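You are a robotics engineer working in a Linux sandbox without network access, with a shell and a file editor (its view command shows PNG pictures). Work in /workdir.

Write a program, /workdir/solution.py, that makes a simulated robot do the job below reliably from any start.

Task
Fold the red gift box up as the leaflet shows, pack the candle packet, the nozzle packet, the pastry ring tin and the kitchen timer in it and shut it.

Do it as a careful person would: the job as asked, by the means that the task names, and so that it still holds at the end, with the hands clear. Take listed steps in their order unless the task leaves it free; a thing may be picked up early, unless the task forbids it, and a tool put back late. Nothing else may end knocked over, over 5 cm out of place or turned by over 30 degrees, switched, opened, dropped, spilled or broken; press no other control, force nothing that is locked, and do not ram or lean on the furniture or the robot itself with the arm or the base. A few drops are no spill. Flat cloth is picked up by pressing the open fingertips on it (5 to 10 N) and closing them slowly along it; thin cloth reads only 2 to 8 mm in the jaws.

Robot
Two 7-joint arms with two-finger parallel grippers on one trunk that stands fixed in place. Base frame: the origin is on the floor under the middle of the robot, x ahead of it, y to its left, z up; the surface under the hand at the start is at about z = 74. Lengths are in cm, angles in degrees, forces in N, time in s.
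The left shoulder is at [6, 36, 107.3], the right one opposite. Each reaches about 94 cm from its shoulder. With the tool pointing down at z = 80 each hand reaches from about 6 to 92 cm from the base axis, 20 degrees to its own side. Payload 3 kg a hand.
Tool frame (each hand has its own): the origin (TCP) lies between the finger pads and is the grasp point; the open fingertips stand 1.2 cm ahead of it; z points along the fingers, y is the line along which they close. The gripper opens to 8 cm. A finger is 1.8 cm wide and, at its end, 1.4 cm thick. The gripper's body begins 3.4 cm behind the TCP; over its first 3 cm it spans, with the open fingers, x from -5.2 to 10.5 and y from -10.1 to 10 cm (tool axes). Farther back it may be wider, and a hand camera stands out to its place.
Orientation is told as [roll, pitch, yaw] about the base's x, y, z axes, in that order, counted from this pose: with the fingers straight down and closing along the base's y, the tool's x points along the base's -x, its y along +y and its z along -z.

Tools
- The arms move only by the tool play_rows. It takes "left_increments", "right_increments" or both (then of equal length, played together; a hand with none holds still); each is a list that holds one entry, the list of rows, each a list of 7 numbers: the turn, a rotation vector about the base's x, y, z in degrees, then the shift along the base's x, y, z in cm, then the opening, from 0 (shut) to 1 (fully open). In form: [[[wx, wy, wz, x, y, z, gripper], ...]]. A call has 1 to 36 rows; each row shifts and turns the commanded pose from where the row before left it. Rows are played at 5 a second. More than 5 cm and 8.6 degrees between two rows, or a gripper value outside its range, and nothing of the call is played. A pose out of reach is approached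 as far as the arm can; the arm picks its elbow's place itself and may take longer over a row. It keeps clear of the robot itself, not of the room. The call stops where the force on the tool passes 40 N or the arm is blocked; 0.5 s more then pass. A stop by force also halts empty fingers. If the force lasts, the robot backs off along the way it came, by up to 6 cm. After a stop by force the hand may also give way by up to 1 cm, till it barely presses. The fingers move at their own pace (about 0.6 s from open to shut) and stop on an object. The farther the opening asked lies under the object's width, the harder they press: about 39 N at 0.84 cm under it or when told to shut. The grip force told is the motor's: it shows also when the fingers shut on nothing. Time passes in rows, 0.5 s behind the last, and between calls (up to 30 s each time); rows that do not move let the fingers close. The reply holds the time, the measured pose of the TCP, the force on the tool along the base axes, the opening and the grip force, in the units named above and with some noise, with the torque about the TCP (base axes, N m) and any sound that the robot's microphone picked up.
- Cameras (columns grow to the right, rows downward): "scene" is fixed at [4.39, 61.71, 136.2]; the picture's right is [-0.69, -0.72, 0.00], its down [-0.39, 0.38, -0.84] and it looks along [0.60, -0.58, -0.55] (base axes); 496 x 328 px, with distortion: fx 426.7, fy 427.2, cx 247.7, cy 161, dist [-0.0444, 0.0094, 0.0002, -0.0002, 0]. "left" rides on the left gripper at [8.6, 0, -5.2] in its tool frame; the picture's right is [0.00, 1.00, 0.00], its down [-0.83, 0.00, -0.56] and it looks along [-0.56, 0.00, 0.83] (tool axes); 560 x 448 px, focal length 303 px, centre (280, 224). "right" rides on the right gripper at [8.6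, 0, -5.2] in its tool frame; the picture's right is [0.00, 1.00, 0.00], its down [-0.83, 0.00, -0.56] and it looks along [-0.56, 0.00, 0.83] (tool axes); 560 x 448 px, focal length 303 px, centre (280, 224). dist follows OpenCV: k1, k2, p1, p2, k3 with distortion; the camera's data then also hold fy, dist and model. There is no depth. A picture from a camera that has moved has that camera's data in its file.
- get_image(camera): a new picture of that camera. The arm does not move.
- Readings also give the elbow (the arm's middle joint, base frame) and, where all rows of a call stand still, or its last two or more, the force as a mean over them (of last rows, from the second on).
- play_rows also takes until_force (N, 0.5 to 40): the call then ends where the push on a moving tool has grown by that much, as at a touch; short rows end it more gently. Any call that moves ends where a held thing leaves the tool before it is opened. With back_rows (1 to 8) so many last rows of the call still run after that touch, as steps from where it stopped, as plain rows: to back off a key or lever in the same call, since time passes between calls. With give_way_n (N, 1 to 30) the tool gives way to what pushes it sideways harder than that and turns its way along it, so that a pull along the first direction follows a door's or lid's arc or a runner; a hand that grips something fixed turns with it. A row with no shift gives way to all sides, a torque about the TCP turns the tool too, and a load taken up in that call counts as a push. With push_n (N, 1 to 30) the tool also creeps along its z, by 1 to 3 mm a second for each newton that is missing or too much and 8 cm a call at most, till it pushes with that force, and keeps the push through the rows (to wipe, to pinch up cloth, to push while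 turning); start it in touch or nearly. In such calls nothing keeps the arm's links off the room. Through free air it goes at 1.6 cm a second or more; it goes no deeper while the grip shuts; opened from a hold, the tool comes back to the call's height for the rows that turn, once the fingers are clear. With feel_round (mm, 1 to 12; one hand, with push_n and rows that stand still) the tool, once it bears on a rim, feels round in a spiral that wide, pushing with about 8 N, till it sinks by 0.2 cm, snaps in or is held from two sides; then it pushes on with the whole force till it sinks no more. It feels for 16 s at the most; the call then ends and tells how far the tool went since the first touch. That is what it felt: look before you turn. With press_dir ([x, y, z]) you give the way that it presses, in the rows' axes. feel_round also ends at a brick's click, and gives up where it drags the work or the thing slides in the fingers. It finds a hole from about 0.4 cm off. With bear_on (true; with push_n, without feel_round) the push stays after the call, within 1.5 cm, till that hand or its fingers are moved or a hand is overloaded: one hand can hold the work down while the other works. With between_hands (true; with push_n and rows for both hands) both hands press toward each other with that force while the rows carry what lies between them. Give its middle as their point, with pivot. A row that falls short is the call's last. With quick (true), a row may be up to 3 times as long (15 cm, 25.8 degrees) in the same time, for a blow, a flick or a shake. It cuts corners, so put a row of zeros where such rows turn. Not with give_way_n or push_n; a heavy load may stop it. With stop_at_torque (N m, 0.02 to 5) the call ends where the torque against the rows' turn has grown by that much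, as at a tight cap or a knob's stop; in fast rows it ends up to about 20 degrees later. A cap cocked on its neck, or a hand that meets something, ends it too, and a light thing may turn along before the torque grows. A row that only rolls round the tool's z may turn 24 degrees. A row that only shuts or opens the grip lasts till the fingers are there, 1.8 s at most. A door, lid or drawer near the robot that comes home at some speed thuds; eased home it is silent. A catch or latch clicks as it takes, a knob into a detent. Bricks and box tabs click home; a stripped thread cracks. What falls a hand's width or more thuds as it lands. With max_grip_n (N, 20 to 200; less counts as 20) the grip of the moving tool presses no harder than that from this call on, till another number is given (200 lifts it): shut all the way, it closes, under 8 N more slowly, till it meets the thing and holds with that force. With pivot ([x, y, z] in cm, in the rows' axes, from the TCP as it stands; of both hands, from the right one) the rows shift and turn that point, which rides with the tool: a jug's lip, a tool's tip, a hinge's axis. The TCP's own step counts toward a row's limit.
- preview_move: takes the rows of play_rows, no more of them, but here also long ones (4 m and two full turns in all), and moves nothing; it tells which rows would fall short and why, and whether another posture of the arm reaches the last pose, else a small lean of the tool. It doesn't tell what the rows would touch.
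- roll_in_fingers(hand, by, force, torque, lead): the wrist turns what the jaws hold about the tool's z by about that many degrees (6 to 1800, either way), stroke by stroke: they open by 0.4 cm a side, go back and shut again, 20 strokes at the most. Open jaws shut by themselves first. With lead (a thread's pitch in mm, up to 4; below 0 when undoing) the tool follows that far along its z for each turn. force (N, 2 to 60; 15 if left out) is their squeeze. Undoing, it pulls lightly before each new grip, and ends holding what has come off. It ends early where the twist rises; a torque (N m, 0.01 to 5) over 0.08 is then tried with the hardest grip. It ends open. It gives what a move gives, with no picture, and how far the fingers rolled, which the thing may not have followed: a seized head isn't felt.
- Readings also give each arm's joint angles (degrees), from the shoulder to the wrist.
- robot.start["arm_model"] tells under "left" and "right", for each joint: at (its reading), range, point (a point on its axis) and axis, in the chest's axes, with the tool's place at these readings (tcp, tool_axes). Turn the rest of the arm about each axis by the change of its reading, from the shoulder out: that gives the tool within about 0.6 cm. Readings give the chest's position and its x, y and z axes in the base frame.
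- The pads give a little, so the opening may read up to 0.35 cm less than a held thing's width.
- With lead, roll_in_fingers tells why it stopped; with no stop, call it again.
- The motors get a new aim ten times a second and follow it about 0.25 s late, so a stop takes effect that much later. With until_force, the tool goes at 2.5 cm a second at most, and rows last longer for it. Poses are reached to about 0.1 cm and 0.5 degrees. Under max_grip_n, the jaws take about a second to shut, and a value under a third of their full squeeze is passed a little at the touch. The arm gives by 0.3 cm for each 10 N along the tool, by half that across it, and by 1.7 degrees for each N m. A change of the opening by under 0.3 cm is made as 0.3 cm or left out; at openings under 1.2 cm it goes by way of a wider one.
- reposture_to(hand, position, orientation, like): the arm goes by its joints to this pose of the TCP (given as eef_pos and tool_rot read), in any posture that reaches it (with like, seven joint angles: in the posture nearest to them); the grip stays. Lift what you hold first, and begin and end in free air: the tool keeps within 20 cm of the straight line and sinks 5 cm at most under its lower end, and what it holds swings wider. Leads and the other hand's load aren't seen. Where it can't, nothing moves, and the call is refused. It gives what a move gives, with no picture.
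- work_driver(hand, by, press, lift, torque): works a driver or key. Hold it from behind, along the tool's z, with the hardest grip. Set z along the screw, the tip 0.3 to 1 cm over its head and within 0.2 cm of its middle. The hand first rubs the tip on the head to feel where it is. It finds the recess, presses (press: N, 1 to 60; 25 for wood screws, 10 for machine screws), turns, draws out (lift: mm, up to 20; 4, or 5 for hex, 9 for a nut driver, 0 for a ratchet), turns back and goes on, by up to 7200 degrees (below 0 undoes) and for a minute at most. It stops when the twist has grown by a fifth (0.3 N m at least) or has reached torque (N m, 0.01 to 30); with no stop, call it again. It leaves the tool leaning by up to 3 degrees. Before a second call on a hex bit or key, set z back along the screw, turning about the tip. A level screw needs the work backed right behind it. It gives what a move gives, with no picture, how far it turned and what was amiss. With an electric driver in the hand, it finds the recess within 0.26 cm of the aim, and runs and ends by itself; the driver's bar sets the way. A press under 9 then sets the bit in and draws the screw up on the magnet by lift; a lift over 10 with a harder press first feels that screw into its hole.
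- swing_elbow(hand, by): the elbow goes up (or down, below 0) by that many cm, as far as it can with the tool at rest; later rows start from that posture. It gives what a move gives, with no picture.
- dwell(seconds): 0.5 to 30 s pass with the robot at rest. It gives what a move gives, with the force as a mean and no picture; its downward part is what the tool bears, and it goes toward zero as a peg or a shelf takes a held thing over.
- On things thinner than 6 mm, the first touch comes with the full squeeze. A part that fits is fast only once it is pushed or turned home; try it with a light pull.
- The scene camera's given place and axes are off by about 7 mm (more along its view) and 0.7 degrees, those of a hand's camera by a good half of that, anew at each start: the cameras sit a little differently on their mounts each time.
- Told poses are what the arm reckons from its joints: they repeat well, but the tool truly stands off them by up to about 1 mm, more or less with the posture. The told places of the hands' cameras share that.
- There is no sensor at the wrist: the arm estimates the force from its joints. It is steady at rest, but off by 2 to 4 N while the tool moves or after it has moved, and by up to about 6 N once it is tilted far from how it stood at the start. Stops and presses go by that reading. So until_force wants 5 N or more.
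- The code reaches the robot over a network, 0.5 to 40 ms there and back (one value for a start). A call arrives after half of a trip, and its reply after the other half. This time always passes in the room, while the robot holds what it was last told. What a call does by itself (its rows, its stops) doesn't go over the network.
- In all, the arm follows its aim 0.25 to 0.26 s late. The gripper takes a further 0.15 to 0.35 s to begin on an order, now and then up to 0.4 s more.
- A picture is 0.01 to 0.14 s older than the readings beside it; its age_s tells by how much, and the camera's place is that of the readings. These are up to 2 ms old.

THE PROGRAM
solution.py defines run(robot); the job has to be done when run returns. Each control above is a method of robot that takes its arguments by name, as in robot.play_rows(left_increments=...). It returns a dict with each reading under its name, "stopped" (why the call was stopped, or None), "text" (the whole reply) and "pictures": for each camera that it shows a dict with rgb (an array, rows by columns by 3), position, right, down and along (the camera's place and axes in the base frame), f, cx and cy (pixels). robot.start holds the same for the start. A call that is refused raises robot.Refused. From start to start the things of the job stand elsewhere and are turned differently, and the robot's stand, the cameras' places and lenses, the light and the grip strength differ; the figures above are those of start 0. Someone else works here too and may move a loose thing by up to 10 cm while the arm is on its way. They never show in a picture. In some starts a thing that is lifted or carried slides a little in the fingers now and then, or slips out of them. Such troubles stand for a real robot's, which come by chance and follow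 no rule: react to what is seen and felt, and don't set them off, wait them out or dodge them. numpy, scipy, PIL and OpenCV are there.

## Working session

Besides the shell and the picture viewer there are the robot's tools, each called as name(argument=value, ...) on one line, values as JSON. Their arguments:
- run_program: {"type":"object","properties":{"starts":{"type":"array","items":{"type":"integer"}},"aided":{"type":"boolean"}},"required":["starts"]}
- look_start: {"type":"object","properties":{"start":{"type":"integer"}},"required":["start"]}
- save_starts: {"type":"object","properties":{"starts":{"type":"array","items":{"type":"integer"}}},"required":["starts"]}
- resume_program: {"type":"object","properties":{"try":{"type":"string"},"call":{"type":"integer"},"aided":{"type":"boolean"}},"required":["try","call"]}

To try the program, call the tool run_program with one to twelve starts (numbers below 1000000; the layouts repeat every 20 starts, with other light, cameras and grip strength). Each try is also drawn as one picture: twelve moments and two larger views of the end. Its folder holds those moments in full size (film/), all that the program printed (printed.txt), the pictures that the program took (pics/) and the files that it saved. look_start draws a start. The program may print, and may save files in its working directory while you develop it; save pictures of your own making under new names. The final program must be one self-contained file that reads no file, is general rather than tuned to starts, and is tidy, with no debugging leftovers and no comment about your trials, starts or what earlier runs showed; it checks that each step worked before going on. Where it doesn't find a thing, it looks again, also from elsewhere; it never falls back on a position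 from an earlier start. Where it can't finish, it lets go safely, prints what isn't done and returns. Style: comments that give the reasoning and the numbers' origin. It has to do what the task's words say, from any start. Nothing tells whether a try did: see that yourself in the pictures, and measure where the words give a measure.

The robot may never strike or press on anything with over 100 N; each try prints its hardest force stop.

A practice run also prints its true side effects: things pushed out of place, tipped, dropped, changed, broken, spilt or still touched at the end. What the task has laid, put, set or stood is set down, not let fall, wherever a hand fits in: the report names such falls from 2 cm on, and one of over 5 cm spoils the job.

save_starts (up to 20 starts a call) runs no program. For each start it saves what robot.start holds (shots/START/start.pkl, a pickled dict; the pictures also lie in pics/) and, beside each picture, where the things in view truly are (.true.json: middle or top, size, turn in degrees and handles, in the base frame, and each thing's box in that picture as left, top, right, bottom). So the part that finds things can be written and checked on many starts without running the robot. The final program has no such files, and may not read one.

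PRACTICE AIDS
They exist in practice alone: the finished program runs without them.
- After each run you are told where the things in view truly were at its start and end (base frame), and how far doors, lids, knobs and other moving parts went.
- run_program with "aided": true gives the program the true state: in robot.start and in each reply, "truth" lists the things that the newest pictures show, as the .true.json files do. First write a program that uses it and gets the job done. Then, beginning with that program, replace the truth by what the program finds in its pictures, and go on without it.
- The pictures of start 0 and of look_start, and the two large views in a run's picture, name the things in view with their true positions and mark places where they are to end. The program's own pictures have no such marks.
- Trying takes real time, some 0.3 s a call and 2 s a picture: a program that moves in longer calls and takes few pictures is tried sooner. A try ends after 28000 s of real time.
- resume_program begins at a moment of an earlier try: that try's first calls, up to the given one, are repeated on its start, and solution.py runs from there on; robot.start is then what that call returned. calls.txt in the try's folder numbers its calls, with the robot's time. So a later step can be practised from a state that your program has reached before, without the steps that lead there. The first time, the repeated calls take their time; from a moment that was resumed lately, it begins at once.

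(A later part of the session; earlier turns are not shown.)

```bash
cd /workdir && cat src/h_tray.py
```

```text
# ---------------------------------------------------------------------------------------------
# Motions for the sides, the ears and the front wall
# ---------------------------------------------------------------------------------------------
# A crease that is held bent for some seconds keeps about KEEP of what lay beyond its first
# SPRING degrees, so a panel that is to stand upright has to be bent to about 150 degrees.
KEEP, SPRING, SOAK = 0.6, 6, 5
SIDE = {'near': -1, 'far': 1}               # the sign of u
HIGH = 26                                   # height at which motions begin and end


def across(hand, lean=0):
    """Jaws along u, camera and body turned away from the other hand."""
    return leaning(SIGN[hand] * V, lean, SIGN[hand] * V)


def watch(job, right):
    """The left camera looks along the box; the right one from the lid's end or from a side."""
    job.enter(left=tool((0, 14, HIGH), across('left', 10), 8), right=right)


END_VIEW = tool((0, -26, HIGH), across('right', 10), 8)
SIDE_VIEWS = [tool((s * u, -13, HIGH), leaning(s * U, lean, s * U), 8) for u, lean in ((15, 6), (9, 0)) for s in (-1, 1)]


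def close_up(job):
    """Both cameras low over the flat blank."""
    poses = {hand: tool((-3, v, 13), DOWN, 8) for hand, v in zip(HANDS, (11, -21))}
    job.enter(**{hand: at_height(pose, HIGH) for hand, pose in poses.items()})
    job.together(**{hand: [pose] for hand, pose in poses.items()})


def begin(job, **poses):
    """Come down to these poses from above and from wider apart, and take a last look."""
    job.enter(**{hand: at_height(shifted(pose, 6 * SIGN[hand] * V), HIGH) for hand, pose in poses.items()})
    job.together(**{hand: [pose] for hand, pose in poses.items()})
    job.confirm(*poses)


def leave(job):
    job.together(**{hand: [at_height(job.aim(hand), max(HIGH, job.aim(hand).p[2]))] for hand in job.busy})


def let_go(job, hand):
    """A hand that bears on the card aims up to 2 cm into it, and has to come free in the first row."""
    job.go(hand, shifted(job.aim(hand), 3 * UP), step=4, slack=3)
    job.sync(hand)


def hold_down(job, hand, pose, force=26):
    """Pin the card with the hand in this pose, so that the other hand's push cannot shift it."""
    job.approach(hand, shifted(pose, 1.2 * UP))
    job.touch(hand, shifted(pose, -0.8 * UP), 6)
    job.bear_on(hand, pose, force)


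class Edge(namedtuple('Edge', 'hinge out length upright')):
    """A panel as one hand works on it: a point under the hinge, the direction and the distance to
    the free edge, and the tool's axes.  Fingers are placed at `r` from the hinge and height `z`."""

    def finger(self, r, z, tilt, opening, aside):
        R = turn(np.cross(UP, self.out), tilt) @ self.upright
        return tool(self.hinge + r * self.out + z * UP, R, opening, aside * self.out)

    def back(self, r, z, tilt=-1):
        """The back of the shut fingers, on the side that faces the hinge."""
        return self.finger(r, z, tilt, 0, -FINGER)

    def pad(self, r, z, tilt=0):
        """The pad of the outer finger of the open hand."""
        return self.finger(r, z, tilt, 8, 4)


def prise(job, hand, edge, force, top):
    """Raise a flat panel to `top` degrees, although no fingertip gets under the card as it lies.

    The fingers set out from the table and keep pushing into the edge, so friction carries it up with them.
    """
    beside = edge.length + 0.7
    job.approach(hand, edge.back(beside, 8), edge.back(beside, 1))
    # The arm's height is only good to a millimetre, so it is taken from a touch on the table.
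    z = job.touch(hand, edge.back(beside, -0.6), 5) - 0.6
    job.expect(abs(z) < 0.25, 'the table is not felt beside the card')
    job.approach(hand, edge.back(beside, z + 0.4))
    # Fingers that rub on the table jam, so they keep 0.6 mm over it and sink only as they push.
    arc = [edge.back(edge.length * cos(a) + 0.3, z + 0.06 + edge.length * sin(a))
           for a in (*[0] * 10, *np.interp(np.arange(1, 6 + top / 2.5), (0, 6, 5 + top / 2.5), (0, 7, top)))]
    job.go(hand, arc[0], step=0.25)
    job.press(hand, arc, -edge.out - 0.15 * UP, force)
    job.wait(SOAK)
    job.go(hand, shifted(job.aim(hand), 1.5 * edge.out - 0.8 * UP), edge.back(beside + 0.6, 2), step=0.5)
    job.approach(hand, edge.back(beside + 0.6, 4))


def overbend(job, hand, edge, now, peak):
    """Push a half-raised panel over to `peak` degrees, hold it there and let it come back."""
    length, half = edge.length, CARD / 2

    def at(a):
        # Up to the vertical the pad pushes the edge; beyond, the finger's end pushes the face.
        if a <= 85:
            return edge.pad(length * cos(a) + half * sin(a), half + length * sin(a) - 0.9)
        r = length - 0.85
        return edge.pad(r * cos(a) + half * sin(a), half + r * sin(a) - half * cos(a))

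    # The pad sets out well below the edge, and meets it wherever it is.
    now = np.clip(now - 8, 14, 80)
    job.approach(hand, edge.pad(length + 0.7, 8), edge.pad(length + 0.7, length * sin(now) - 0.75))
    job.go(hand, at(now), step=0.5)
    job.go(hand, *map(at, np.arange(now, 90, 5.5)), *map(at, np.linspace(90, peak, 13)))
    job.wait(SOAK)
    job.go(hand, *map(at, np.linspace(peak, 70, 9)))
    job.go(hand, edge.pad(2.8, 6), edge.pad(2.8, 8), step=2)


def lift_side(job, side, worker, lean, force):
    """One hand pins the base while the other lifts a side to about 55 degrees."""
    s, holder = SIDE[side], OTHER[worker]
    edge = Edge(vec(s * SIDE_U, 6 * SIGN[worker], 0), s * U, WALL, across(worker))
    # The gripper's body is 20 cm wide and lower than a wall, so it has to miss a side that stands.
    beside = job.box['far side' if side == 'near' else 'near side'] > 15
    pin = tool((2.9 * s * beside, 2.5 * SIGN[holder], CARD), across(holder, lean), 6 if beside else 8)
    begin(job, **{holder: shifted(pin, 12 * UP + 3 * SIGN[holder] * V), worker: edge.back(2, 14)})
    job.go(holder, shifted(pin, 6 * UP))
    hold_down(job, holder, pin)
    prise(job, worker, edge, force, 56)
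    let_go(job, holder)
    leave(job)


def stand_side(job, side, worker, lean, peak):
    """The other hand pins the flat front or the lid, just clear of the ears that stick out along it.

    The push acts near that hand, so that it does not swing the blank round.
    """
    holder = OTHER[worker]
    edge = Edge(vec(SIDE[side] * SIDE_U, 5 * SIGN[holder], 0), SIDE[side] * U, WALL, across(worker))
    pin = tool((0, 16.2 * SIGN[holder], CARD), across(holder, lean), 8)
    begin(job, **{holder: shifted(pin, 12 * UP), worker: shifted(edge.pad(5.6, 14), 8 * SIGN[worker] * V)})
    hold_down(job, holder, pin)
    overbend(job, worker, edge, job.box[side + ' side'], peak)
    let_go(job, holder)
    leave(job)


def pin_by_palm(job, holder, lean, worker_pose, v=2.6):
    """With the sides up, the gripper's body bears on their top edges and steadies them too."""
    outward = SIGN[holder] * V
    # The body begins 4.6 cm above the fingers' end and is 2.4 cm thick there.
    height = WALL + CARD / 2 - 4.6 * cos(lean) + 1.2 * sin(lean)
    palm = tool(v * outward + height * UP, across(holder, lean), 0)
    begin(job, **{holder: shifted(palm, 12 * UP + 4 * outward), OTHER[holder]: worker_pose})
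    job.go(holder, shifted(palm, 6 * UP))
    hold_down(job, holder, palm, 22)


def fold_ears(job, worker, lean, tilt, peaks):
    """Shut fingers walk round each ear's hinge at the worker's end of the box."""
    f, R = SIGN[worker], across(worker, tilt)

    def at(s, a, z=3.5, gap=0.0):
        along, normal = vec(-s * sin(a), f * cos(a), 0), vec(s * cos(a), f * sin(a), 0)
        # The fingers' end is 2.8 by 1.86 cm; its leading corner meets the ear 3.9 cm from the hinge.
        corner = np.tanh(4 * normal) * (FINGER + 0.3, 0.93, 0)
        reach = np.abs(normal) @ (FINGER + 0.3, 0.93, 0)
        return tool(vec(s * SIDE_U, f * EAR_V, z) + (3.9 + corner @ along / 2) * along
                    + (CARD / 2 + reach + gap) * normal, R, 0)

    pin_by_palm(job, OTHER[worker], lean, tool((0, 14 * f, 14), R, 0), v=3.6)
    for side, peak in peaks.items():
        s = SIDE[side]
        job.approach(worker, at(s, -8, 8, 1.2), at(s, -8, gap=1.2))
        job.go(worker, *[at(s, a) for a in np.linspace(-5, peak, 20)])
        job.wait(SOAK)
        job.go(worker, *[at(s, a) for a in np.linspace(peak, 70, 8)], at(s, 70, 5.5), at(s, 70, 8))
    let_go(job, OTHER[worker])
    leave(job)


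def slide_box(job, place, hand, camera, lean):
    """Pinch the near side, which stands from the first fold on, and slide the box over the table."""
    R = leaning(SIGN[hand] * V, lean, camera * SIGN[hand] * V)
    grip = tool((-SIDE_U, 0, 2.9), R, 3.6)
    begin(job, **{hand: shifted(grip, 14 * UP)})
    job.approach(hand, shifted(grip, 4 * UP), shifted(grip, -0.15 * U))
    job.go(hand, grip)
    job.pinch(hand, (0.1, 0.7), 20)
    R_box, t_box = box_frame(job.box)
    R_new, t_new = box_frame(place)
    job.go(hand, moved(shifted(grip._replace(opening=0), 0.05 * UP), R_box.T @ R_new, R_box.T @ (t_new - t_box)),
           step=1.5)
    job.grip(hand, 3.2)
    job.rise(hand, HIGH)
    job.box.update({key: place[key] for key in POSE})


def lift_front(job, camera, lean, force):
    """Lift the front's three panels by their free edge.

    They curl under a steady push, so once the edge is off the table a finger pad takes it along an arc.
    """
    edge = Edge(WALL_V * V, V, FRONT_END - WALL_V, axes(-UP, camera * U))
    pin_by_palm(job, 'right', lean, edge.back(7, 12))
    prise(job, 'left', edge, force, 15)
    job.approach('left', *[edge.pad(edge.length + 0.8, 3, 2.6)] * 3, edge.pad(edge.length + 0.7, 0.3, 2.6), step=2)
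    given = job.touch('left', edge.pad(edge.length - 1, 0.3, 2.6), 5) - 1
    job.go('left', *[edge.pad(given + r * cos(a), r * sin(a) - 0.6, np.interp(a, (25, 60), (2.6, 20)))
                     for a in (5.5, 7, 10, 13, 16, 20, 24, *range(28, 66, 4))
                     for r in [np.interp(a, (4, 20, 40, 70), (9.95, 9.7, 9.5, 9.4))]])
    job.wait(2)
    job.go('left', edge.pad(5.85, 7, 20), edge.pad(8.85, 4.5, 10), edge.pad(10.6, 4.5), edge.pad(10.6, 9), step=1)
    let_go(job, 'right')
    leave(job)


def front_edge(box):
    """Where the front's free edge is, in the box's frame."""
    R, t = panel_frames(dict(box, x=0, y=0, yaw=0))['inner']
    return R @ (FRONT_END * V) + t - TABLE * UP


def close_front(job, camera, lean):
    """Stand the front wall, roll the inner wall over the ears and press its tabs home.

    The fingers work over one tab, 5 cm from the middle, where they miss the other hand's bracket.
    """
    edge = Edge(vec(5 * camera, WALL_V, 0), V, FRONT_END - WALL_V, axes(-UP, camera * U))

    def over_top(f, tilt=20):
        """On the inner wall, 4 cm from the standing wall's top and f degrees from the vertical."""
        return edge.back(-0.25 - 4 * sin(f) + 0.15 * cos(f), 5.2 + 4 * cos(f) + 0.15 * sin(f), tilt)

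    def jaws(inner, width, z, tilt=0, squeeze=0.0):
        pose = edge.finger(inner + width / 2 - WALL_V, z, tilt, width, 0)
        return pose._replace(opening=max(0, width - squeeze))

    under = min(3.6, front_edge(job.box)[2] - 0.9)
    pin_by_palm(job, 'right', lean, edge.back(10.6, 12, 20))
    job.approach('left', edge.back(10.6, under, 20), step=2)
    job.go('left', *[edge.back(r * cos(a), 0.15 + r * sin(a), 20) for a in range(int(under * 6.7), 106, 4)
                     for r in [np.interp(a, (24, 100), (9.0, 8.6))]], step=0.8)
    job.go('left', *[over_top(f) for f in range(40, 71, 6)])
    # The push is now downward, so the palm may leave; it would be in the opening fingers' way.
    palm = job.aim('right')
    job.approach('right', *[shifted(palm, vec(0, *by)) for by in ((-1, 2), (-3.2, 4.6), (-12, 6))], step=2.6)
    job.go('left', *map(over_top, np.linspace(70, 88, 6), np.linspace(20, 0, 6)))
    # The jaws open till the outer finger has passed the wall, then close the two walls together.
    job.go('left', *[jaws(5.3 - 0.6 * k, 4 * k, 5.5) for k in np.linspace(0, 1, 10)], max_grip_n=200)
    curl = []
    for f in range(96, 137, 5):
        r = np.interp(f, (90, 150), (2.8, 3.4))
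        inner = 7.48 - r * sin(f) + 0.15 * cos(f)
        curl.append(jaws(inner, np.interp(f, (96, 130), (8.7, 8.35)) - inner, 5.07 + r * cos(f) + 0.15 * sin(f)))
    job.go('left', *curl)
    # The tabs scrape over the base on their last 20 degrees.  That takes a pinch as low as the
    # gripper's body allows, with the inner finger the lower one.
    job.go('left', jaws(5, 3.5, 1.45, -5), step=0.3)
    job.go('left', *[jaws(8.5 - w, w, 1.4, -5, 0.9) for w in np.linspace(3.5, 1.2, 10)])
    job.grip('left', 0)
    job.sync('left')
    # With the jaws loose, the gripper's body presses the wall's top down and the tabs into the slots.
    job.approach('left', *[jaws(job.aim('left').p[1] - 1.2, 1.7, 1.0)] * 3)
    job.touch('left', shifted(job.aim('left'), -1.4 * UP), 22)
    job.go('left', shifted(job.aim('left'), 0.5 * UP))
    job.grip('left', 4)
    leave(job)
```

```bash
cd /workdir && cat src/c_arm.py src/f_robot.py src/g_plan.py
```

```text
# ---------------------------------------------------------------------------------------------
# Poses of the tool, and a model of the arms to check a motion on before it is played
# ---------------------------------------------------------------------------------------------
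Pose = namedtuple('Pose', 'p R opening')    # the TCP, the tool's axes as columns, the jaws in cm
TIP = 1.2                                   # the fingertips' end stands this far ahead of the TCP
CAMERA = vec(8.6, 0, -5.2)                  # the hand camera's place, in the tool's frame
FINGER = 1.4                                # thickness of a finger at its end


def axes(z, camera):
    """Tool axes with the fingers along z and the camera (the tool's x) toward a side."""
    x = unit(camera - (camera @ z) * z)
    return np.c_[x, np.cross(z, x), z]


def leaning(toward, degrees, camera):
    """Fingers down, with the hand's body leaning toward a side."""
    return axes(-UP * cos(degrees) - toward * sin(degrees), camera)


def tool(point, R, opening, aside=0 * U):
    """The pose that puts the fingers' end on a point: its middle, or `aside` along the jaws."""
    offset = np.sign(aside @ R[:, 1]) * np.linalg.norm(aside)
    return Pose(np.asarray(point, float) - R @ (0, offset, TIP), R, opening)


def shifted(pose, by):
    return pose._replace(p=pose.p + by)


def at_height(pose, z):
    return pose._replace(p=vec(*pose.p[:2], z))


def moved(pose, R, t):
    return Pose(R @ pose.p + t, R @ pose.R, pose.opening)


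# Denavit-Hartenberg rows (a, d, alpha) with the distances between the axes in
# robot.start['arm_model']; the angle of a row is SENSE * reading + ZERO.
LINKS = ((0, 0, 0), (0, 0, -90), (0, 31.6, 90), (8.25, 0, 90), (-8.25, 38.4, -90), (0, 0, 90), (8.8, 0, 90))
SENSE, ZERO = vec(1, 1, 1, -1, 1, -1, 1), vec(0, 0, 0, 0, 0, 180, 45)
# Balls (x, y, z, radius) that cover each link and the gripper, sized from pictures of the robot.
LINK_BALLS = (
    ((0, 0, 0, 6), (0, -7, 0, 6), (0, 0, -12, 6), (0, 0, -18, 6)),
    ((0, 0, 7, 6), (0, -6, 0, 6), (0, -12, 0, 6), (0, -17, 0, 6)),
    ((0, 0, -12, 6), (0, 0, -6, 6), (8.25, 0, 0, 5.7), (8.25, 5.5, 0, 5.7), (4, 3, -2, 5.7)),
    ((0, 0, 0, 5.7), (0, 0, 5.5, 5.7), (-8.25, 6, 0, 5.7), (-8.25, 10, 0, 5.7), (-4, 3, 3, 5.7)),
    ((0, 0, -22, 5.7), (0, 3, -19, 5.3), (0, 6, -15, 4.3), (0, 8, -10, 3.8), (0, 8.5, -5, 4.2),
     (0, 8, 0, 5.2), (0, 5, 0, 5.2)),
    ((0, 0, 0, 5), (0, 0, 2, 5), (8.8, 0, 0, 4.7), (8.8, 4, 0, 4.6), (8.8, -3, 0, 4.6), (4.4, 1.5, 0, 5)),
    ((0, 0, 7.5, 4.6), (4.3, 4.3, 8, 3.2)))
GRIPPER_BALLS = ([(0, y, z, 2.5) for y in np.linspace(-7.6, 7.6, 6) for z in (-5.8, -8.5)]
                 + [(9, 0, -6.5, 2.0), (5, 0, -8, 2), (-3.8, 0, -5.4, 2), (-3.8, 0, -7.3, 2), (0, 0, 0, 1.4)])
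ARM_BALLS = sum(map(len, LINK_BALLS[:6]))   # the balls after these are fixed to the tool


class Arm:
    """Kinematics for many postures at once; `q` holds a row of seven readings for each."""

    def __init__(self, hand, start):
        self.low, self.high = np.array(start['arm_model'][hand]['range'], float).T
        # The arm is stretched out at an elbow reading of 27; the wrist's axes line up at 0.
        self.usable = np.maximum(self.low, (-180, -180, -180, 33, -180, 0, -360))
        self.shoulder = vec(6, 36 * SIGN[hand], 107.3)
        self.root = np.diag(vec(1, -SIGN[hand], 1, 1))      # the left arm mirrors the right one
        self.root[:3, 3] = self.shoulder
        self.fixed = [np.block([[turn(U, alpha), vec(a, -d * sin(alpha), d * cos(alpha))[:, None]],
                                [vec(0, 0, 0, 1)]]) for a, d, alpha in LINKS]
        self.to_tool = np.eye(4)
        p, R, _ = measured(start, hand)
        flange = self.frames(np.array([start[hand + '_joint angles']]))[0, 6]
        self.to_tool = np.linalg.inv(flange) @ np.block([[R, p[:, None]], [vec(0, 0, 0, 1)]])

    def frames(self, q):
        """The frames of the seven links and of the tool."""
        angles = SENSE * q + ZERO
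        c, s = cos(angles)[..., None], sin(angles)[..., None]
        frames, T = np.empty((len(q), 8, 4, 4)), np.tile(self.root, (len(q), 1, 1))
        for i, fixed in enumerate(self.fixed):
            T = (T.reshape(-1, 4) @ fixed).reshape(-1, 4, 4)
            x, y = T[..., 0].copy(), T[..., 1].copy()
            T[..., 0], T[..., 1] = c[:, i] * x + s[:, i] * y, c[:, i] * y - s[:, i] * x
            frames[:, i] = T
        frames[:, 7] = T @ self.to_tool
        return frames

    def solve(self, q, p, R, rounds):
        """Least joint motion toward the poses, as the robot's own; returns q and the miss in cm."""
        for _ in range(rounds):
            frames = self.frames(q)[:, :, :3]
            spin = frames[:, :7, :, 2] * (SENSE * self.root[1, 1])[:, None]
            tcp, now = frames[:, 7, :, 3], frames[:, 7, :, :3]
            J = np.concatenate([np.cross(spin, tcp[:, None] - frames[:, :7, :, 3]) / 30, spin], 2)
            error = np.c_[(p - tcp) / 30, np.cross(now, R, axis=1).sum(2) / 2]
            error *= np.minimum(1, 0.4 / (np.linalg.norm(error, axis=1, keepdims=True) + 1e-9))
            step = J @ np.linalg.solve(J.transpose(0, 2, 1) @ J + 1e-3 * np.eye(6), error[..., None])
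            q = np.clip(q + np.degrees(step[..., 0]), self.low, self.high)
        reached = self.frames(q)[:, 7, :3]
        return q, (np.linalg.norm(reached[..., 3] - p, axis=1)
                   + 15 * np.linalg.norm(reached[..., :3] - R, axis=(1, 2)))

    def margin(self, q):
        return np.minimum(q - self.usable, self.high - q).min(-1)

    def balls(self, q):
        frames = self.frames(q)[:, :, :3]
        groups = [np.array(group, float) for group in (*LINK_BALLS, GRIPPER_BALLS)]
        centres = [np.c_[g[:, :3], np.ones(len(g))] @ frames[:, i].transpose(0, 2, 1) for i, g in enumerate(groups)]
        radii = np.vstack(groups)[:, 3:]
        return np.concatenate([np.concatenate(centres, 1), np.tile(radii, (len(q), 1, 1))], 2)

    def own_gap(self, q):
        """Room of the forearm and the hand from the arm's own shoulder, and from each other.

        It is counted from where the robot begins to swing the elbow away, which must not happen
        unplanned beside the other arm.
        """
        def gap(a, b):
            distances = np.linalg.norm(a[:, :, None, :3] - b[:, None, :, :3], axis=3)
            return (distances - a[:, :, None, 3] - b[:, None, :, 3]).min((1, 2))

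        balls = self.balls(q)
        return np.minimum(gap(balls[:, :8], balls[:, 20:]) - 2, gap(balls[:, 20:25], balls[:, ARM_BALLS + 2:]) - 0.7)


def measured(reply, hand):
    R = Rotation.from_euler('xyz', reply[hand + '_tool_rot'], degrees=True).as_matrix() @ DOWN
    return Pose(vec(*reply[hand + '_eef_pos']), R, reply[hand + '_grip_width'])


def arm_gap(left, right, grippers=False):
    """Least gap between two arms' balls over a motion; that of the grippers counts only if asked for."""
    a, b = left[..., :3], right[..., :3]
    squares = (a ** 2).sum(-1)[..., None] + (b ** 2).sum(-1)[:, None] - 2 * a @ b.transpose(0, 2, 1)
    gaps = np.sqrt(np.maximum(squares, 0)).min(0) - left[0, :, 3:] - right[0, :, 3]
    if not grippers:
        gaps[ARM_BALLS:, ARM_BALLS:] = np.inf
    return gaps.min()


# ---------------------------------------------------------------------------------------------
# Moving the hands: for real, and in rehearsal
# ---------------------------------------------------------------------------------------------
# A hand that has no part in a motion waits out to its side, over a foot above the table.
PARKED = {'left': Pose(vec(38, 44, 108), DOWN, 8), 'right': Pose(vec(28, -60, 108), DOWN, 8)}
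ROWS = 36                                   # the most that one call plays


class Hands:
    """Motions are written against this class, with all poses in the box's frame."""
    box = None

    def in_room(self, pose):
        return moved(pose, *box_frame(self.box))

    def in_box(self, pose):
        R, t = box_frame(self.box)
        return moved(pose, R.T, -R.T @ t)

    def aim(self, hand):
        return self.in_box(self.aims[hand])

    def rows(self, hand, poses, step):
        """Straight lines through the poses, in rows of at most `step` cm and 2.7 degrees per cm."""
        rows, a = [], self.aims[hand]
        for b in map(self.in_room, poses):
            swing = Rotation.from_matrix(b.R @ a.R.T).as_rotvec()
            angle = np.degrees(np.linalg.norm(swing)) / np.clip(2.7 * step, 4, 8)
            count = int(np.ceil(max(1, np.linalg.norm(b.p - a.p) / step, angle)))
            rows += [Pose(a.p + k * (b.p - a.p), cv2.Rodrigues(k * swing)[0] @ a.R,
                          a.opening + k * (b.opening - a.opening)) for k in np.arange(1, count + 1) / count]
            a = b
        return rows

    def go(self, hand, *poses, step=3, **options):
        return self.play({hand: self.rows(hand, poses, step)}, **options)

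    def together(self, step=3, **poses):
        self.play({hand: self.rows(hand, way, step) for hand, way in poses.items()})

    def approach(self, hand, *poses, step=3):
        """Go through free air, then take out what the arm has missed its aim by."""
        self.go(hand, *poses, step=step)
        self.sync(hand)

    def press(self, hand, poses, way, force):
        """A row for each pose, while the hand creeps along `way` so as to push with this force."""
        self.play({hand: list(map(self.in_room, poses))}, slack=np.inf, push_n=force,
                  press_dir=(box_frame(self.box)[0] @ unit(way)).tolist())

    def grip(self, hand, opening, **options):
        self.go(hand, *[self.aim(hand)._replace(opening=opening)] * 4, **options)

    def rise(self, hand, z):
        self.go(hand, at_height(self.aim(hand), z))


class Rehearsal(Hands):
    """Stands in for the robot and only notes where the hands would go."""

    def __init__(self, job):
        self.box, self.goods, self.aims, self.path = dict(job.box), job.goods, {}, []

    def enter(self, **poses):
        self.aims = {hand: self.in_room(pose) for hand, pose in poses.items()}
        self.path, self.busy = [poses], list(poses)

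    def play(self, rows, **options):
        for k in range(max(map(len, rows.values()))):
            self.aims.update({hand: way[k] for hand, way in rows.items() if k < len(way)})
            self.path.append({hand: self.aim(hand) for hand in self.aims})

    def touch(self, hand, pose, force, step=0.25):
        self.go(hand, pose)
        return 0.0

    def width(self, hand):
        return 0.0

    def sync(self, *args, **options):
        pass

    wait = view = confirm = confirm_good = bear_on = pinch = expect = sync


class Job(Hands):
    """The real robot, and all that is known of the box and the room."""

    def __init__(self, robot):
        self.robot, self.reply = robot, robot.start
        self.arms = {hand: Arm(hand, robot.start) for hand in HANDS}
        self.aims = {hand: measured(robot.start, hand) for hand in HANDS}
        self.mounts = {hand: np.zeros(6) for hand in HANDS}
        self.box = flat_box(0, 0, 0)
        self.room = self.postures = None
        self.busy, self.goods = [], {}
        self.clicks = 0
        self.keep = KEEP
        self.random = np.random.default_rng(0)

    def joints(self, hand):
        return np.array([self.reply[hand + '_joint angles']], float)

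    def width(self, hand):
        return self.reply[hand + '_grip_width']

    def sync(self, hand):
        self.aims[hand] = measured(self.reply, hand)._replace(opening=self.aims[hand].opening)

    def play(self, rows, slack=1.8, **options):
        """Play rows of poses; returns whether a touch that was asked for ended them.

        The arm gives by 1.2 cm under the 40 N that stop a call; more than `slack` means that it fell short.
        """
        count = max(map(len, rows.values()))
        rows = {hand: way + way[-1:] * (count - len(way)) for hand, way in rows.items()}
        for first in range(0, count, ROWS):
            increments = {}
            for hand, way in rows.items():
                way = [self.aims[hand]] + way[first:first + ROWS]
                increments[hand + '_increments'] = [[
                    [*Rotation.from_matrix(b.R @ a.R.T).as_rotvec(degrees=True).tolist(), *(b.p - a.p).tolist(),
                     float(np.clip(b.opening / 8, 0, 1))] for a, b in zip(way, way[1:])]]
                self.aims[hand] = way[-1]
            self.reply = self.robot.play_rows(**increments, **options)
            self.clicks += sum(line.count('click') for line in self.reply['text'].splitlines()
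                               if line.startswith('heard'))
            stopped = self.reply['stopped']
            short = any(np.linalg.norm(measured(self.reply, hand).p - self.aims[hand].p) > slack for hand in rows)
            if stopped or short or 'push_n' in options:
                for hand in rows:
                    self.sync(hand)
            if stopped and 'until_force' in options:
                return True
            if stopped or short:
                raise Trouble(stopped or 'a hand fell short of its pose')
        return False

    def touch(self, hand, pose, force, step=0.25):
        """Creep toward the pose till the push has grown by `force`; returns how far short that was."""
        self.go(hand, pose, step=step, until_force=force)
        self.sync(hand)
        return np.linalg.norm(self.aim(hand).p - pose.p)

    def expect(self, condition, complaint):
        if not condition:
            raise Trouble(complaint)

    def bear_on(self, hand, pose, force):
        """Press straight down at about this pose, and keep pressing while the other hand works."""
        self.sync(hand)
        self.play({hand: [self.aims[hand]] * 6}, slack=np.inf, push_n=force, bear_on=True, press_dir=[0, 0, -1])
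        self.expect(np.linalg.norm(self.aim(hand).p - pose.p) < 0.8, f'the {hand} hand has not come to rest on the card')

    def pinch(self, hand, widths, force):
        """Shut the jaws, and make sure that they hold something as thick as expected."""
        self.grip(hand, 0, max_grip_n=force)
        self.wait(0.5)
        self.expect(widths[0] < self.width(hand) < widths[1], f'the {hand} jaws read {self.width(hand)} cm')

    def wait(self, seconds):
        self.reply = self.robot.dwell(seconds=seconds)

    def enter(self, **poses):
        """Bring both arms, high over the table, into the postures that the plan has chosen."""
        self.busy = list(poses)
        now = {hand: self.joints(hand)[0] for hand in HANDS}
        choices = [[(first, self.route(first, now[OTHER[first]])),
                    (OTHER[first], self.route(OTHER[first], self.postures[first]))] for first in HANDS]
        for hand, (gap, corners) in max(choices, key=lambda moves: min(route[0] for _, route in moves)):
            self.expect(gap > 0, f'there is no free way for the {hand} arm')
            # In legs of 50 degrees at most, the robot keeps to the way that was checked.
            for a, b in zip(corners, corners[1:]):
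                for posture in np.linspace(a, b, 1 + int(np.ceil((np.abs(b - a).max() - 3) / 50)))[1:]:
                    self.reposture(hand, posture)
        self.together(**{hand: [poses.get(hand, self.in_box(PARKED[hand]))] for hand in HANDS})

    def route(self, hand, other_posture):
        """A way by the joints to the planned posture: straight if that is free, else round a corner.

        Returns its least gap (to things, the other arm, the trunk, the box below) and its corners.
        """
        arm, start, goal = self.arms[hand], self.joints(hand)[0], self.postures[hand]
        other = self.arms[OTHER[hand]].balls(other_posture[None])
        best = (-np.inf, None)
        for spread in np.linspace(0, 50, 150):
            corner = np.clip((start + goal) / 2 + spread * self.random.normal(size=7), arm.low + 8, arm.high - 8)
            postures = np.vstack([np.linspace(start, corner, 8), np.linspace(corner, goal, 8)])
            balls = arm.balls(postures)
            hand_balls = balls[:, ARM_BALLS:]
            lowest = (hand_balls[..., 2] - hand_balls[..., 3]).min(1)
            gap = min(self.room.clearance(balls), arm_gap(balls, other, grippers=True) - 1,
                      arm.own_gap(postures).min() + 1, hand_balls[..., 0].min() - 15,
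                      lowest.min() - lowest[[0, -1]].min() + 6)
            if gap > best[0]:
                best = (gap, [start, corner, goal] if spread else [start, goal])
            if best[0] > 3 - spread / 25:
                break
        return best

    def reposture(self, hand, posture):
        frame = self.arms[hand].frames(posture[None])[0, 7, :3]
        angles = Rotation.from_matrix(frame[:, :3] @ DOWN).as_euler('xyz', degrees=True)
        try:
            self.reply = self.robot.reposture_to(hand=hand, position=frame[:, 3].tolist(),
                                                 orientation=angles.tolist(), like=posture.tolist())
        except self.robot.Refused as refusal:
            raise Trouble(f'the {hand} arm cannot change its posture: {refusal}')
        self.sync(hand)

    def view(self, hand):
        picture = self.robot.get_image(camera=hand)['pictures'][hand]
        p, R, opening = measured(self.reply, hand)
        # Balls along each finger, and over the other arm, mask what the robot itself hides.
        balls = [(*(p + R @ (0, side * (opening / 2 + y), z)), radius)
                 for side in (1, -1) for y, z, radius in ((0.6, 0.4, 1.4), (0.9, -1, 1.6), (1.3, -2.4, 1.9))]
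        other = self.arms[OTHER[hand]].balls(self.joints(OTHER[hand]))[0] + (0, 0, 0, 0.7)
        return View(picture, self.mounts[hand], np.vstack([balls, other]))

    def look(self, expected):
        """Measure the box's place and the creases that are expected to have changed."""
        views = [self.view(hand) for hand in HANDS]
        box, quality = fit_box(views, self.box, expected)
        self.expect(quality > 0.7, 'the box does not look as expected')
        if box['front'] < 45:
            box.update({name: ear_angle(views, box, name) for name in expected
                        if name.endswith(' ear') and box[name] > 45})
        self.box = box

    def follow(self, views):
        """Take the box's place from views that were made for something else, if they show it well."""
        box, quality = fit_box(views, self.box, {})
        if quality > 0.7:
            self.box.update({key: box[key] for key in POSE})

    def confirm(self, *hands):
        """A last look before a contact, since someone may have moved the box meanwhile."""
        box, quality = fit_box([self.view(hand) for hand in hands], self.box, {})
        off = np.hypot(box['x'] - self.box['x'], box['y'] - self.box['y']) + abs(box['yaw'] - self.box['yaw']) / 6
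        # Views from so near and askew show too little of the box to fit as well as the others.
        self.expect(off < 1.2 and quality > 0.2, 'the box has been moved')

    def confirm_good(self, name):
        seen = find_good([self.view('left')], name)
        # One view takes the good to lie on the floor, so it errs by about as much as it is raised.
        leeway = 0.8 + abs(self.goods[name].p[2] - TABLE - LYING)
        self.expect(seen and np.linalg.norm((seen.p - self.goods[name].p)[:2]) < leeway, f'the {name} has been moved')


# ---------------------------------------------------------------------------------------------
# Planning: where the box has to lie for a motion, and in which postures the arms begin it
# ---------------------------------------------------------------------------------------------
# A plan's score is the least of: the gap between the arms in cm, the gap to the things on the
# table plus 2.5 cm, and a third of the joints' margin in degrees.  The robot itself refuses rows
# where the modelled gap between the arms comes to about 1 cm.
AMPLE, LEAST = 4.0, 1.5
Plan = namedtuple('Plan', 'score place variant postures')


def rehearse(job, motion, variant):
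    """The hands' poses along a motion, about 3 cm or 12 degrees apart."""
    rehearsal = Rehearsal(job)
    motion(rehearsal, **variant)
    path = rehearsal.path[:1]
    for poses in rehearsal.path:
        if any(np.linalg.norm(p.p - path[-1][hand].p) + 10 * np.linalg.norm(p.R - path[-1][hand].R) > 2.9
               for hand, p in poses.items()):
            path.append(poses)
    return path


def ways(job, hand, path, places):
    """For each place, an arm's best ways along the path, as (score, cost, first posture, balls)."""
    arm, now = job.arms[hand], job.joints(hand)
    goals = [[moved(poses[hand], *box_frame(place)) if hand in poses else PARKED[hand] for place in places]
             for poses in path]
    p, R = (np.array([[pose[k] for pose in row] for row in goals]) for k in (0, 1))
    seeds = np.vstack([now, job.random.uniform(arm.low + 20, arm.high - 20, (90 if len(places) > 1 else 300, 7))])
    which = np.repeat(np.arange(len(places)), len(seeds))
    q, miss = arm.solve(np.tile(seeds, (len(places), 1)), p[0, which], R[0, which], 25)
    useful = np.flatnonzero((miss < 0.2) & (arm.margin(q) > 3 * LEAST))
    useful = useful[np.unique(np.c_[which, np.round(q / 25)][useful], axis=0, return_index=True)[1]]
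    q, which = q[useful], which[useful]
    track, score = [], np.full(len(q), AMPLE)
    for t in range(len(path)):
        if t == 0 or not np.array_equal(p[t, 0], p[t - 1, 0]) or not np.array_equal(R[t, 0], R[t - 1, 0]):
            q, miss = arm.solve(q, p[t, which], R[t, which], 2)
            elbow = arm.frames(q)[:, 3, :3, 3]          # to stay high, off the trunk and not far behind it
            score = np.min([score, np.where(miss < 0.3, arm.margin(q) / 3, -miss), elbow[:, 2] - TABLE - 20,
                            np.hypot(*elbow[:, :2].T) - 22, elbow[:, 0] + 14, arm.own_gap(q)], 0)
        track.append(q)
    track = np.stack(track, 1)
    cost = np.abs(track[:, 0] - now).sum(1) / 800      # of equals, the nearest posture wins
    elbows = arm.frames(track[:, 0])[:, 3, :3, 3]
    chosen = [[] for _ in places]
    for i in np.argsort(cost - score):
        others = chosen[which[i]]
        if score[i] > LEAST and len(others) < 6 and all(np.linalg.norm(elbows[i] - elbows[j]) > 5 for j in others):
            others.append(i)
    return [[(min(score[i], job.room.clearance(balls) + 2.5), cost[i], track[i, 0], balls)
             for i in indices for balls in [arm.balls(track[i])]] for indices in chosen]


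def best_plan(job, motion, variants, places):
    """Earlier variants and nearer places are preferred.  The score is 0 if nothing can be done."""
    best, merit = Plan(0, None, None, None), 0
    for rank, variant in enumerate(variants):
        if merit > AMPLE - 0.5:
            break
        path = rehearse(job, motion, variant)
        for place, lefts, rights in zip(places, *(ways(job, hand, path, places) for hand in HANDS)):
            effort = (rank / 10 + np.hypot(place['x'] - job.box['x'], place['y'] - job.box['y']) / 60
                      + abs(place['yaw'] - job.box['yaw']) / 200)
            for left, right in product(lefts, rights):
                score, cost = min(left[0], right[0]), left[1] + right[1] + effort
                if score > LEAST and score - cost > merit:
                    score = min(score, arm_gap(left[3], right[3]))
                    if score > LEAST and score - cost > merit:
                        best, merit = Plan(score, place, variant, dict(left=left[2], right=right[2])), score - cost
    return best


def free_places(job):
    """Places to which the box can be slid without meeting a thing or leaving the table."""
    places = [dict(job.box, x=job.room.edge + x, y=y, yaw=yaw)
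              for x in range(9, 28, 3) for y in range(-38, -7, 4) for yaw in range(-45, 76, 15)]
    tightest = min(job.room.leeway(job.box), 1.5) - 0.5

    def reachable(place):
        return all(job.room.leeway({key: old + k * (place[key] - old) for key, old in job.box.items()}) >= tightest
                   for k in (0.2, 0.4, 0.6, 0.8))

    return [place for place in places if job.room.bears(place) and job.room.leeway(place) > 2 and reachable(place)]


def perform(job, motion, variants=({},)):
    """Play a motion where the box lies."""
    plan = best_plan(job, motion, variants, [job.box])
    if plan.score < LEAST:
        raise Trouble(f'the arms cannot reach for {motion.__name__}')
    job.postures = plan.postures
    return motion(job, **plan.variant)


def make_room(job, motion, variants=({},)):
    """Slide the box to a better place for a motion, unless it lies well enough."""
    here = best_plan(job, motion, variants, [job.box]).score if job.room.bears(job.box) else 0
    if here < AMPLE - 1:
        plan = best_plan(job, motion, variants, free_places(job))
        if plan.score > here + 0.5:
            perform(job, slide_box, options(place=[plan.place], lean=(0, 20), camera=(1, -1), hand=HANDS[::-1]))
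            inspect(job)


def options(**choices):
    """Every combination of the choices, as variants for a motion."""
    return [dict(zip(choices, values)) for values in product(*choices.values())]
```

```bash
cd /workdir && cat src/k_steps.py src/z_dev.py
```

```text
# ---------------------------------------------------------------------------------------------
# The leaflet's steps, each checked in pictures before the next begins
# ---------------------------------------------------------------------------------------------
def overview(job, shift=0):
    """Poses in which both cameras look at the table from 50 cm above its front edge."""
    R = leaning(U, 12, -U)
    return {hand: job.in_box(Pose(vec(36, y + shift, TABLE + 50) - R @ CAMERA, R, 8))
            for hand, y in zip(HANDS, (12, -28))}


def watch_from_above(job):
    job.enter(**overview(job))


def survey(job):
    """Find the blank, the goods and the free part of the table, and calibrate the cameras."""
    for shift in (0, 15, -15):
        job.together(step=4, **{hand: [pose] for hand, pose in overview(job, shift).items()})
        far = {hand: job.view(hand) for hand in HANDS}
        views = list(far.values())
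        box = find_blank(views)
        job.goods = {name: seen for name in GOODS for seen in [find_good([far['left']], name)] if seen}
        if box is None or len(job.goods) < 2:
            continue
        places = [seen.p for seen in job.goods.values()]
        job.box, job.room = box, Room(views, box, places)
        seen = {hand: [far[hand]] for hand in HANDS}
        for motion, variants in ((close_up, [{}]), (watch, options(right=[END_VIEW]))):
            with suppress(Trouble):
                perform(job, motion, variants)
                for hand in HANDS:
                    seen[hand].append(job.view(hand))
                leave(job)
        job.box, job.mounts, quality = calibrate(seen, box)
        if quality > 0.7:
            job.room = Room(views, job.box, places)
            return
        job.mounts = {hand: np.zeros(6) for hand in HANDS}
    raise Trouble('the blank and the goods are not to be found')


def inspect(job, expected=None):
    """Measure the box with both cameras; if it is not as it should be, from high up first."""
    expected = expected or {}
    lid_is_up = max(job.box['back'], expected.get('back', 0)) > 8
    viewpoints = options(right=(SIDE_VIEWS if lid_is_up else []) + [END_VIEW, shifted(END_VIEW, 8 * V)])
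    try:
        perform(job, watch, viewpoints)
        job.look(expected)
    except Trouble:
        everything = {**{name: job.box[name] for name in PANELS if name != 'base'}, **expected}
        perform(job, watch_from_above)
        job.box = fit_box([job.view(hand) for hand in HANDS], job.box, everything)[0]
        perform(job, watch, viewpoints)
        job.look({name: job.box[name] for name in everything})


def back_off(job):
    """Let go of whatever the hands hold and lift them clear."""
    for hand in HANDS:
        job.sync(hand)
        pose = job.aim(hand)
        if pose.p[2] < HIGH - 1:
            with suppress(Trouble):
                job.grip(hand, max(pose.opening, min(8, job.width(hand) + 1.5)))
                job.go(hand, shifted(job.aim(hand), 2 * UP - 2 * pose.R[:, 2]), step=4)
            with suppress(Trouble):
                job.rise(hand, HIGH)


def attempt(job, motion, variants, expected):
    """Play a motion and measure what has come of it; returns whether it ran to its end."""
    try:
        if job.box['near side'] > 65:
            make_room(job, motion, variants)
        perform(job, motion, variants)
    except Trouble as trouble:
        print(f'{motion.__name__} broken off: {trouble}')
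        back_off(job)
        inspect(job, {name: job.box[name] for name in expected})
        return False
    inspect(job, expected)
    return True


def tries(job, goal, reached, count=5):
    """Count attempts till the goal is reached; give up after `count` of them."""
    for number in range(count):
        if reached():
            return
        yield number
    job.expect(reached(), f'could not {goal}')


def peak_for(job, angle):
    """How far to bend a crease for it to rest at this angle; the fingers reach 166 degrees."""
    return min(angle / job.keep + SPRING, 166)


def fold_sides(job):
    """The near side comes first: once it stands, it is the handle by which the box is slid."""
    for side in SIDE:
        name = side + ' side'
        either = dict(side=[side], lean=(22, 14), worker=HANDS)
        for number in tries(job, f'lift the {name}', lambda: job.box[name] > 15):
            attempt(job, lift_side, options(force=[14 + number], **either), {name: 28})
        # A side that leans in would stop the inner wall, one that leans out is pulled upright by it.
        # The first bend stays well short, and shows how much this card keeps.
        for number in tries(job, f'stand the {name}', lambda: job.box[name] > 83):
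            target = 75 if side == 'near' and job.box[name] < 55 else 87
            peak = peak_for(job, target)
            # The table turns the ears out a little while the side lies bent over.
            expected = {name: target, side + ' front ear': -4, side + ' back ear': -4}
            if attempt(job, stand_side, options(peak=[peak], **either), expected):
                job.keep = np.clip(job.box[name] / (peak - SPRING), 0.45, 0.8)


def fold_all_ears(job):
    """The front wall presses its ears the last degrees; short back ears would push the lid open."""
    for worker, end, target in (('right', 'back', 82), ('left', 'front', 77)):
        def short():
            return [side for side in ('far', 'near') if job.box[f'{side} {end} ear'] < target - 12]

        for number in tries(job, f'fold in the {end} ears', lambda: not short()):
            peaks = {side: peak_for(job, target + 4 * number) for side in short()}
            expected = {name: job.box[name] for name in ('near side', 'far side')}
            attempt(job, fold_ears, options(worker=[worker], peaks=[peaks], lean=(20, 26), tilt=(0, 10)),
                    {**expected, **{f'{side} {end} ear': target for side in peaks}})


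def fold_front(job):
    for number in tries(job, 'lift the front', lambda: front_edge(job.box)[2] > 2.5):
        attempt(job, lift_front, options(force=[10 + number], lean=(20,), camera=(-1, 1)),
                {'front': 22, 'top': 10, 'inner': 5})
    shut = {'front': 89.5, 'top': 84, 'inner': 95, 'near side': 89, 'far side': 89,
            'near front ear': 90, 'far front ear': 90}
    for _ in tries(job, 'lock the front wall', lambda: job.box['front'] > 85 and job.box['inner'] > 80):
        attempt(job, close_front, options(lean=(20,), camera=(-1, 1)), shut)


def fold_back(job):
    for _ in tries(job, 'fold the back wall', lambda: job.box['back'] > 20):
        attempt(job, roll_tray, options(lean=(20, 35), camera=(-1, 1), hand=HANDS[::-1]), {'back': 34, 'lid': 0})


def fold_lid(job):
    for name, lean, camera in (('near wing', 64, 1), ('far wing', 64, -1), ('flap', 0, -1)):
        for _ in tries(job, f'turn in the {name}', lambda: job.box[name] > 35):
            attempt(job, twist_tab, options(name=[name], lean=[lean], camera=(camera, -camera), holder_camera=(-1, 1)),
                    {name: 55, 'back': job.box['back'], 'lid': job.box['lid']})

    def short():
        return [side for side in ('far', 'near') if job.box[side + ' wing'] < 84]

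    # Wings that lean out would land on the sides instead of going in between them.
    for number in tries(job, 'stand the wings', lambda: not short()):
        # They are soft, so the arm gives less than at a side and the same aim bends them 8 % more.
        peaks = {side: peak_for(job, (91 + 4 * number) / 1.08) for side in short()}
        attempt(job, stand_wings, options(peaks=[peaks], tilt=(13, 20)),
                {'back': 15, 'lid': 0, **{side + ' wing': 91 for side in peaks}})
    # That has pressed the back wall down again, to where it would jam under the ears' corners.
    fold_back(job)


def shut_box(job):
    for _ in tries(job, 'shut the lid', lambda: job.box['back'] + job.box['lid'] > 176):
        attempt(job, shut_lid, options(lean=(10, 16, 22)), {'back': 89, 'lid': 92, 'flap': 88})


STEPS = (('find the things', survey), ('fold up the sides', fold_sides), ('fold in the ears', fold_all_ears),
         ('fold and lock the front wall', fold_front), ('fold up the back wall', fold_back),
         ('fold the wings and the flap', fold_lid), ('pack the goods', pack_goods), ('shut the box', shut_box))


def run(robot):
    job = Job(robot)
    for number, (_, step) in enumerate(STEPS):
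        try:
            step(job)
        except Trouble as trouble:
            back_off(job)
            print(f'Stopped: {trouble}.  Not done:', ', '.join(name for name, _ in STEPS[number:]))
            return
    print('The box is folded, packed and shut.')


# ===== development only =====
import pickle, time, sys, os
np.set_printoptions(precision=2, suppress=True, linewidth=220)
NAMES = {'front': 'front wall', 'top': 'wall top', 'inner': 'inner wall', 'back': 'back wall', 'lid': 'lid', 'flap': 'lid flap',
         'near side': 'right side', 'far side': 'left side', 'near front ear': 'right front ear', 'far front ear': 'left front ear',
         'near back ear': 'right back ear', 'far back ear': 'left back ear', 'near wing': 'right lid wing', 'far wing': 'left lid wing'}
SHORT = {k: ''.join(w[0] for w in k.split()).upper() if ' ' in k else k[:2] for k in NAMES}
TRACE = [()]
_print, QUIET = print, [True]
def print(*a):
    s = ' '.join(map(str, a)); open('log.txt', 'a').write(s + '\n')
    if not QUIET[0] or any(w in s for w in ('FAILED', 'END', 'broken off', 'packing the', 'DRIFT', 'leant')): _print(s[:150])
class Spy:
    def __init__(s, robot, n=0):
        s.r, s.n, s.T, s.start, s.Refused, s.pics, s.clock = robot, n, {}, robot.start, robot.Refused, [], 0; s.note(robot.start)
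    def note(s, o):
        t = o.get('truth')
        if t:
            for x in (t.get('things', t) if isinstance(t, dict) else t): s.T[x['name'].replace('red gift box ', '')] = dict(x, n=s.n)
    def __getattr__(s, name):
        def call(**kw):
            o = getattr(s.r, name)(**kw); s.n += 1; s.note(o); s.clock = o.get('clock', s.clock)
            extra = [l for l in o['text'].split('\n') if l and not l.startswith(('left_', 'right_', 'clock', 'chest', 'left joints', 'right joints')) and 'as much as' not in l and 'stops so far' not in l]
            if TRACE[0] and name in ('play_rows', 'dwell'):
                g = lambda k: '%s=%.0f' % (SHORT[k], s.T[NAMES[k]]['now']) if s.T[NAMES[k]]['n'] == s.n else ''
                b = s.true_box(); print('    #%d' % s.n, *[g(k) for k in TRACE[0]], vec(b['x'], b['y'], b['yaw']).round(1), 'L', vec(*o['left_ft_force']).round(0), 'R', vec(*o['right_ft_force']).round(0))
            if name == 'reposture_to':
                d = np.abs(np.array(o[kw['hand'] + '_joint angles']) - kw['like']).max()
                if d > 10: print('   #%d posture off by %.0f' % (s.n, d), np.round(kw['like']), o[kw['hand'] + '_joint angles'])
            elif name != 'get_image' and extra and not ('until_force' in kw and len(extra) == 1 and 'grown' in extra[0]) and not 'push_n' in kw: print('   #%d' % s.n, ' | '.join(extra)[:160])
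            return o
        return call
    def true_box(s):
        b = s.T.get('red gift box')
        if not b: return None
        return dict({k: s.T[v]['now'] for k, v in NAMES.items() if v in s.T}, x=b['centre'][0], y=b['centre'][1], yaw=wrap(b['yaw'] - 180))
LOG = []
_View = View.__init__
def _vinit(s, picture, mount, robot_balls=()):
    s.args = (picture, mount, robot_balls); _View(s, picture, mount, robot_balls)
View.__init__ = _vinit
_fit_box = fit_box
def fit_box(views, box, expected):
    t0 = time.process_time(); new, q = _fit_box(views, box, expected); T = SPY.true_box()
    LOG.append(dict(n=SPY.n, views=[v.args for v in views], box=dict(box), expected=dict(expected), truth=T, fit=dict(new), q=q))
    who = sys._getframe(2).f_code.co_name
    s = '  #%d %s q%.2f' % (SPY.n, who, q)
    if T:
        s += ' err %s' % vec(*[new[k] - T[k] for k in POSE])
        s += ' ' + ' '.join('%s=%.1f/%.1f' % (SHORT[k], new[k], T[k]) for k in NAMES if k in T and (k in expected or abs(new[k] - T[k]) > 3))
    else:
        s += ' %s ' % vec(*[new[k] for k in POSE]) + ' '.join('%s=%.1f' % (SHORT[k], new[k]) for k in expected)
    if who != 'perform' and not (sys._getframe(1).f_code.co_name == 'confirm' and T and max(abs(new[k] - T[k]) for k in 'xy') < .4 and q > .4): print(s)
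    return new, q
def save(job, tag):
    d = {k: v for k, v in job.__dict__.items() if k not in ('robot', 'reply', 'room', 'arms', 'aims', 'goods')}
    d['arms'] = {h: a.__dict__ for h, a in job.arms.items()}; d['aims'] = {h: tuple(p) for h, p in job.aims.items()}; d['goods'] = {k: tuple(v) for k, v in job.goods.items()}
    pickle.dump((d, {k: v for k, v in job.reply.items() if k != 'pictures'}, SPY.T, tag), open('state%d.pkl' % SPY.n, 'wb'))
    if job.room and not os.path.exists('room.pkl'): pickle.dump({k: (v.astype(np.float16) if isinstance(v, np.ndarray) else v) for k, v in job.room.__dict__.items()}, open('room.pkl', 'wb'))
_attempt, _perform = attempt, perform
def attempt(job, motion, *a, **k):
    save(job, STEP[0]); return _attempt(job, motion, *a, **k)
_best = best_plan
def best_plan(job, motion, variants, places):
    p = _best(job, motion, variants, places)
    if motion not in (watch, peer, close_up) and (len(places) > 1 or sys._getframe(1).f_code.co_name == 'perform'):
        print('#%d t%.0f %s' % (SPY.n, SPY.clock, motion.__name__), 'PLACE' if len(places) > 1 else '', 'score %.1f' % p.score, p.place and vec(*[p.place[k] for k in POSE]).round(1),
              p.variant and ' '.join('%s=%s' % (k, {a: round(float(b)) for a, b in v.items()} if k == 'peaks' else round(float(v), 2) if isinstance(v, float) else v) for k, v in p.variant.items() if k not in ('place', 'seen', 'grip', 'start', 'spot')), p.variant['grip'][1:] if p.variant and 'grip' in p.variant else '')
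    return p
GLOG = []
_find_good = find_good
def find_good(views, name, may_tilt=False):
    s = _find_good(views, name, may_tilt); T = SPY.T.get(name); who = sys._getframe(1).f_code.co_name
    if may_tilt or who == 'confirm_good':
        GLOG.append(dict(n=SPY.n, name=name, views=[v.args for v in views], truth=T))
        if may_tilt or s is None or s.miss > .2: print('  #%d %s %s' % (SPY.n, who[:7], name[:6]), 'NONE' if s is None else 'miss %.2f' % s.miss + (' err %s yaw %.0f tilt %.0f/%s' % (s.p - T['centre'], wrap(heading(s.R[:, 0]) - T['yaw'], 180) * ('packet' in name), np.degrees(np.arccos(s.R[2, 2])), T.get('tilt')) if T else '') + ' at %s' % JOB[0].in_box(Pose(s.p, s.R, 0)).p)
    return s
_pack = pack
def pack(job, name, packed):
    if name in SKIP: return True
    return _pack(job, name, packed)
_ear = ear_angle
def ear_angle(views, box, name):
    a = _ear(views, box, name); print('      ', SHORT[name], a); return a
def traced(motion, keys, rows=8):
    def run_it(job, **variant):
        global ROWS
        real = isinstance(job, Job)
        if real: TRACE[0], ROWS = keys, rows
        try: return motion(job, **variant)
        finally:
            if real: TRACE[0], ROWS = (), 36
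    run_it.__name__ = motion.__name__
    return run_it
_play = Job.play
def _checked(s, rows, **k):
    before = {h: s.joints(h) for h in rows}
    try: return _play(s, rows, **k)
    finally:
        for h, way in rows.items():
            q, end = before[h], measured(s.reply, h)
            if np.linalg.norm(end.p - way[-1].p) > 2: continue
            for p in way: q, _ = s.arms[h].solve(q, p.p[None], p.R[None], 3)
            if np.abs(q - s.joints(h)).max() > 14: print('   #%d DRIFT' % SPY.n, h, q[0].round().astype(int), s.joints(h)[0].round().astype(int), 'own %.1f margin %.0f' % (s.arms[h].own_gap(q)[0], s.arms[h].margin(q)[0]))
Job.play = _checked
_tries = tries
def tries(job, goal, reached, count=5):
    return _tries(job, goal, reached, min(count, COUNT))
COUNT = 5
PRE = lambda job: None
STEP, JOB, SKIP = [0], [None], ()
RESUME, STOP = None, 99
def run(robot):
    global SPY
    import glob
    if RESUME:
        folder, n = RESUME; SPY = Spy(robot, n); find = lambda f: glob.glob('/workdir/runs/%s/**/%s' % (folder, f), recursive=True)[0]
        d, reply, SPY.T, first = pickle.load(open(find('state%d.pkl' % n), 'rb')); job = Job.__new__(Job); job.__dict__.update(d); job.robot, job.reply = SPY, reply
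        for h in HANDS: a = Arm.__new__(Arm); a.__dict__.update(d['arms'][h]); job.arms[h] = a; job.aims[h] = Pose(*d['aims'][h])
        job.goods = {k: Sighting(v[0] + UP * 1.05 * (v[0][2] < 74.6), *v[1:]) for k, v in d['goods'].items()}
        job.room = Room.__new__(Room); job.room.__dict__.update({k: (v.astype(float) if isinstance(v, np.ndarray) else v) for k, v in pickle.load(open(find('room.pkl'), 'rb')).items()})
    else:
        SPY = Spy(robot); job = Job(SPY); first = 0
    JOB[0] = job
    try:
        PRE(job)
        for STEP[0] in range(first, min(STOP, len(STEPS))):
            save(job, STEP[0]); print('== #%d' % SPY.n, STEPS[STEP[0]][0]); STEPS[STEP[0]][1](job)
        save(job, STEP[0] + 1); print('== #%d END' % SPY.n, 'keep %.2f' % job.keep, 'clicks', job.clicks)
    except Trouble as trouble:
        back_off(job); print('FAILED', trouble)
    finally:
        for e in LOG + GLOG: e['views'] = [(dict(p, rgb=cv2.imencode('.png', p['rgb'])[1]), m, b) for p, m, b in e['views']]
        pickle.dump(LOG, open('looks.pkl', 'wb')); pickle.dump(GLOG, open('goods.pkl', 'wb'))
```

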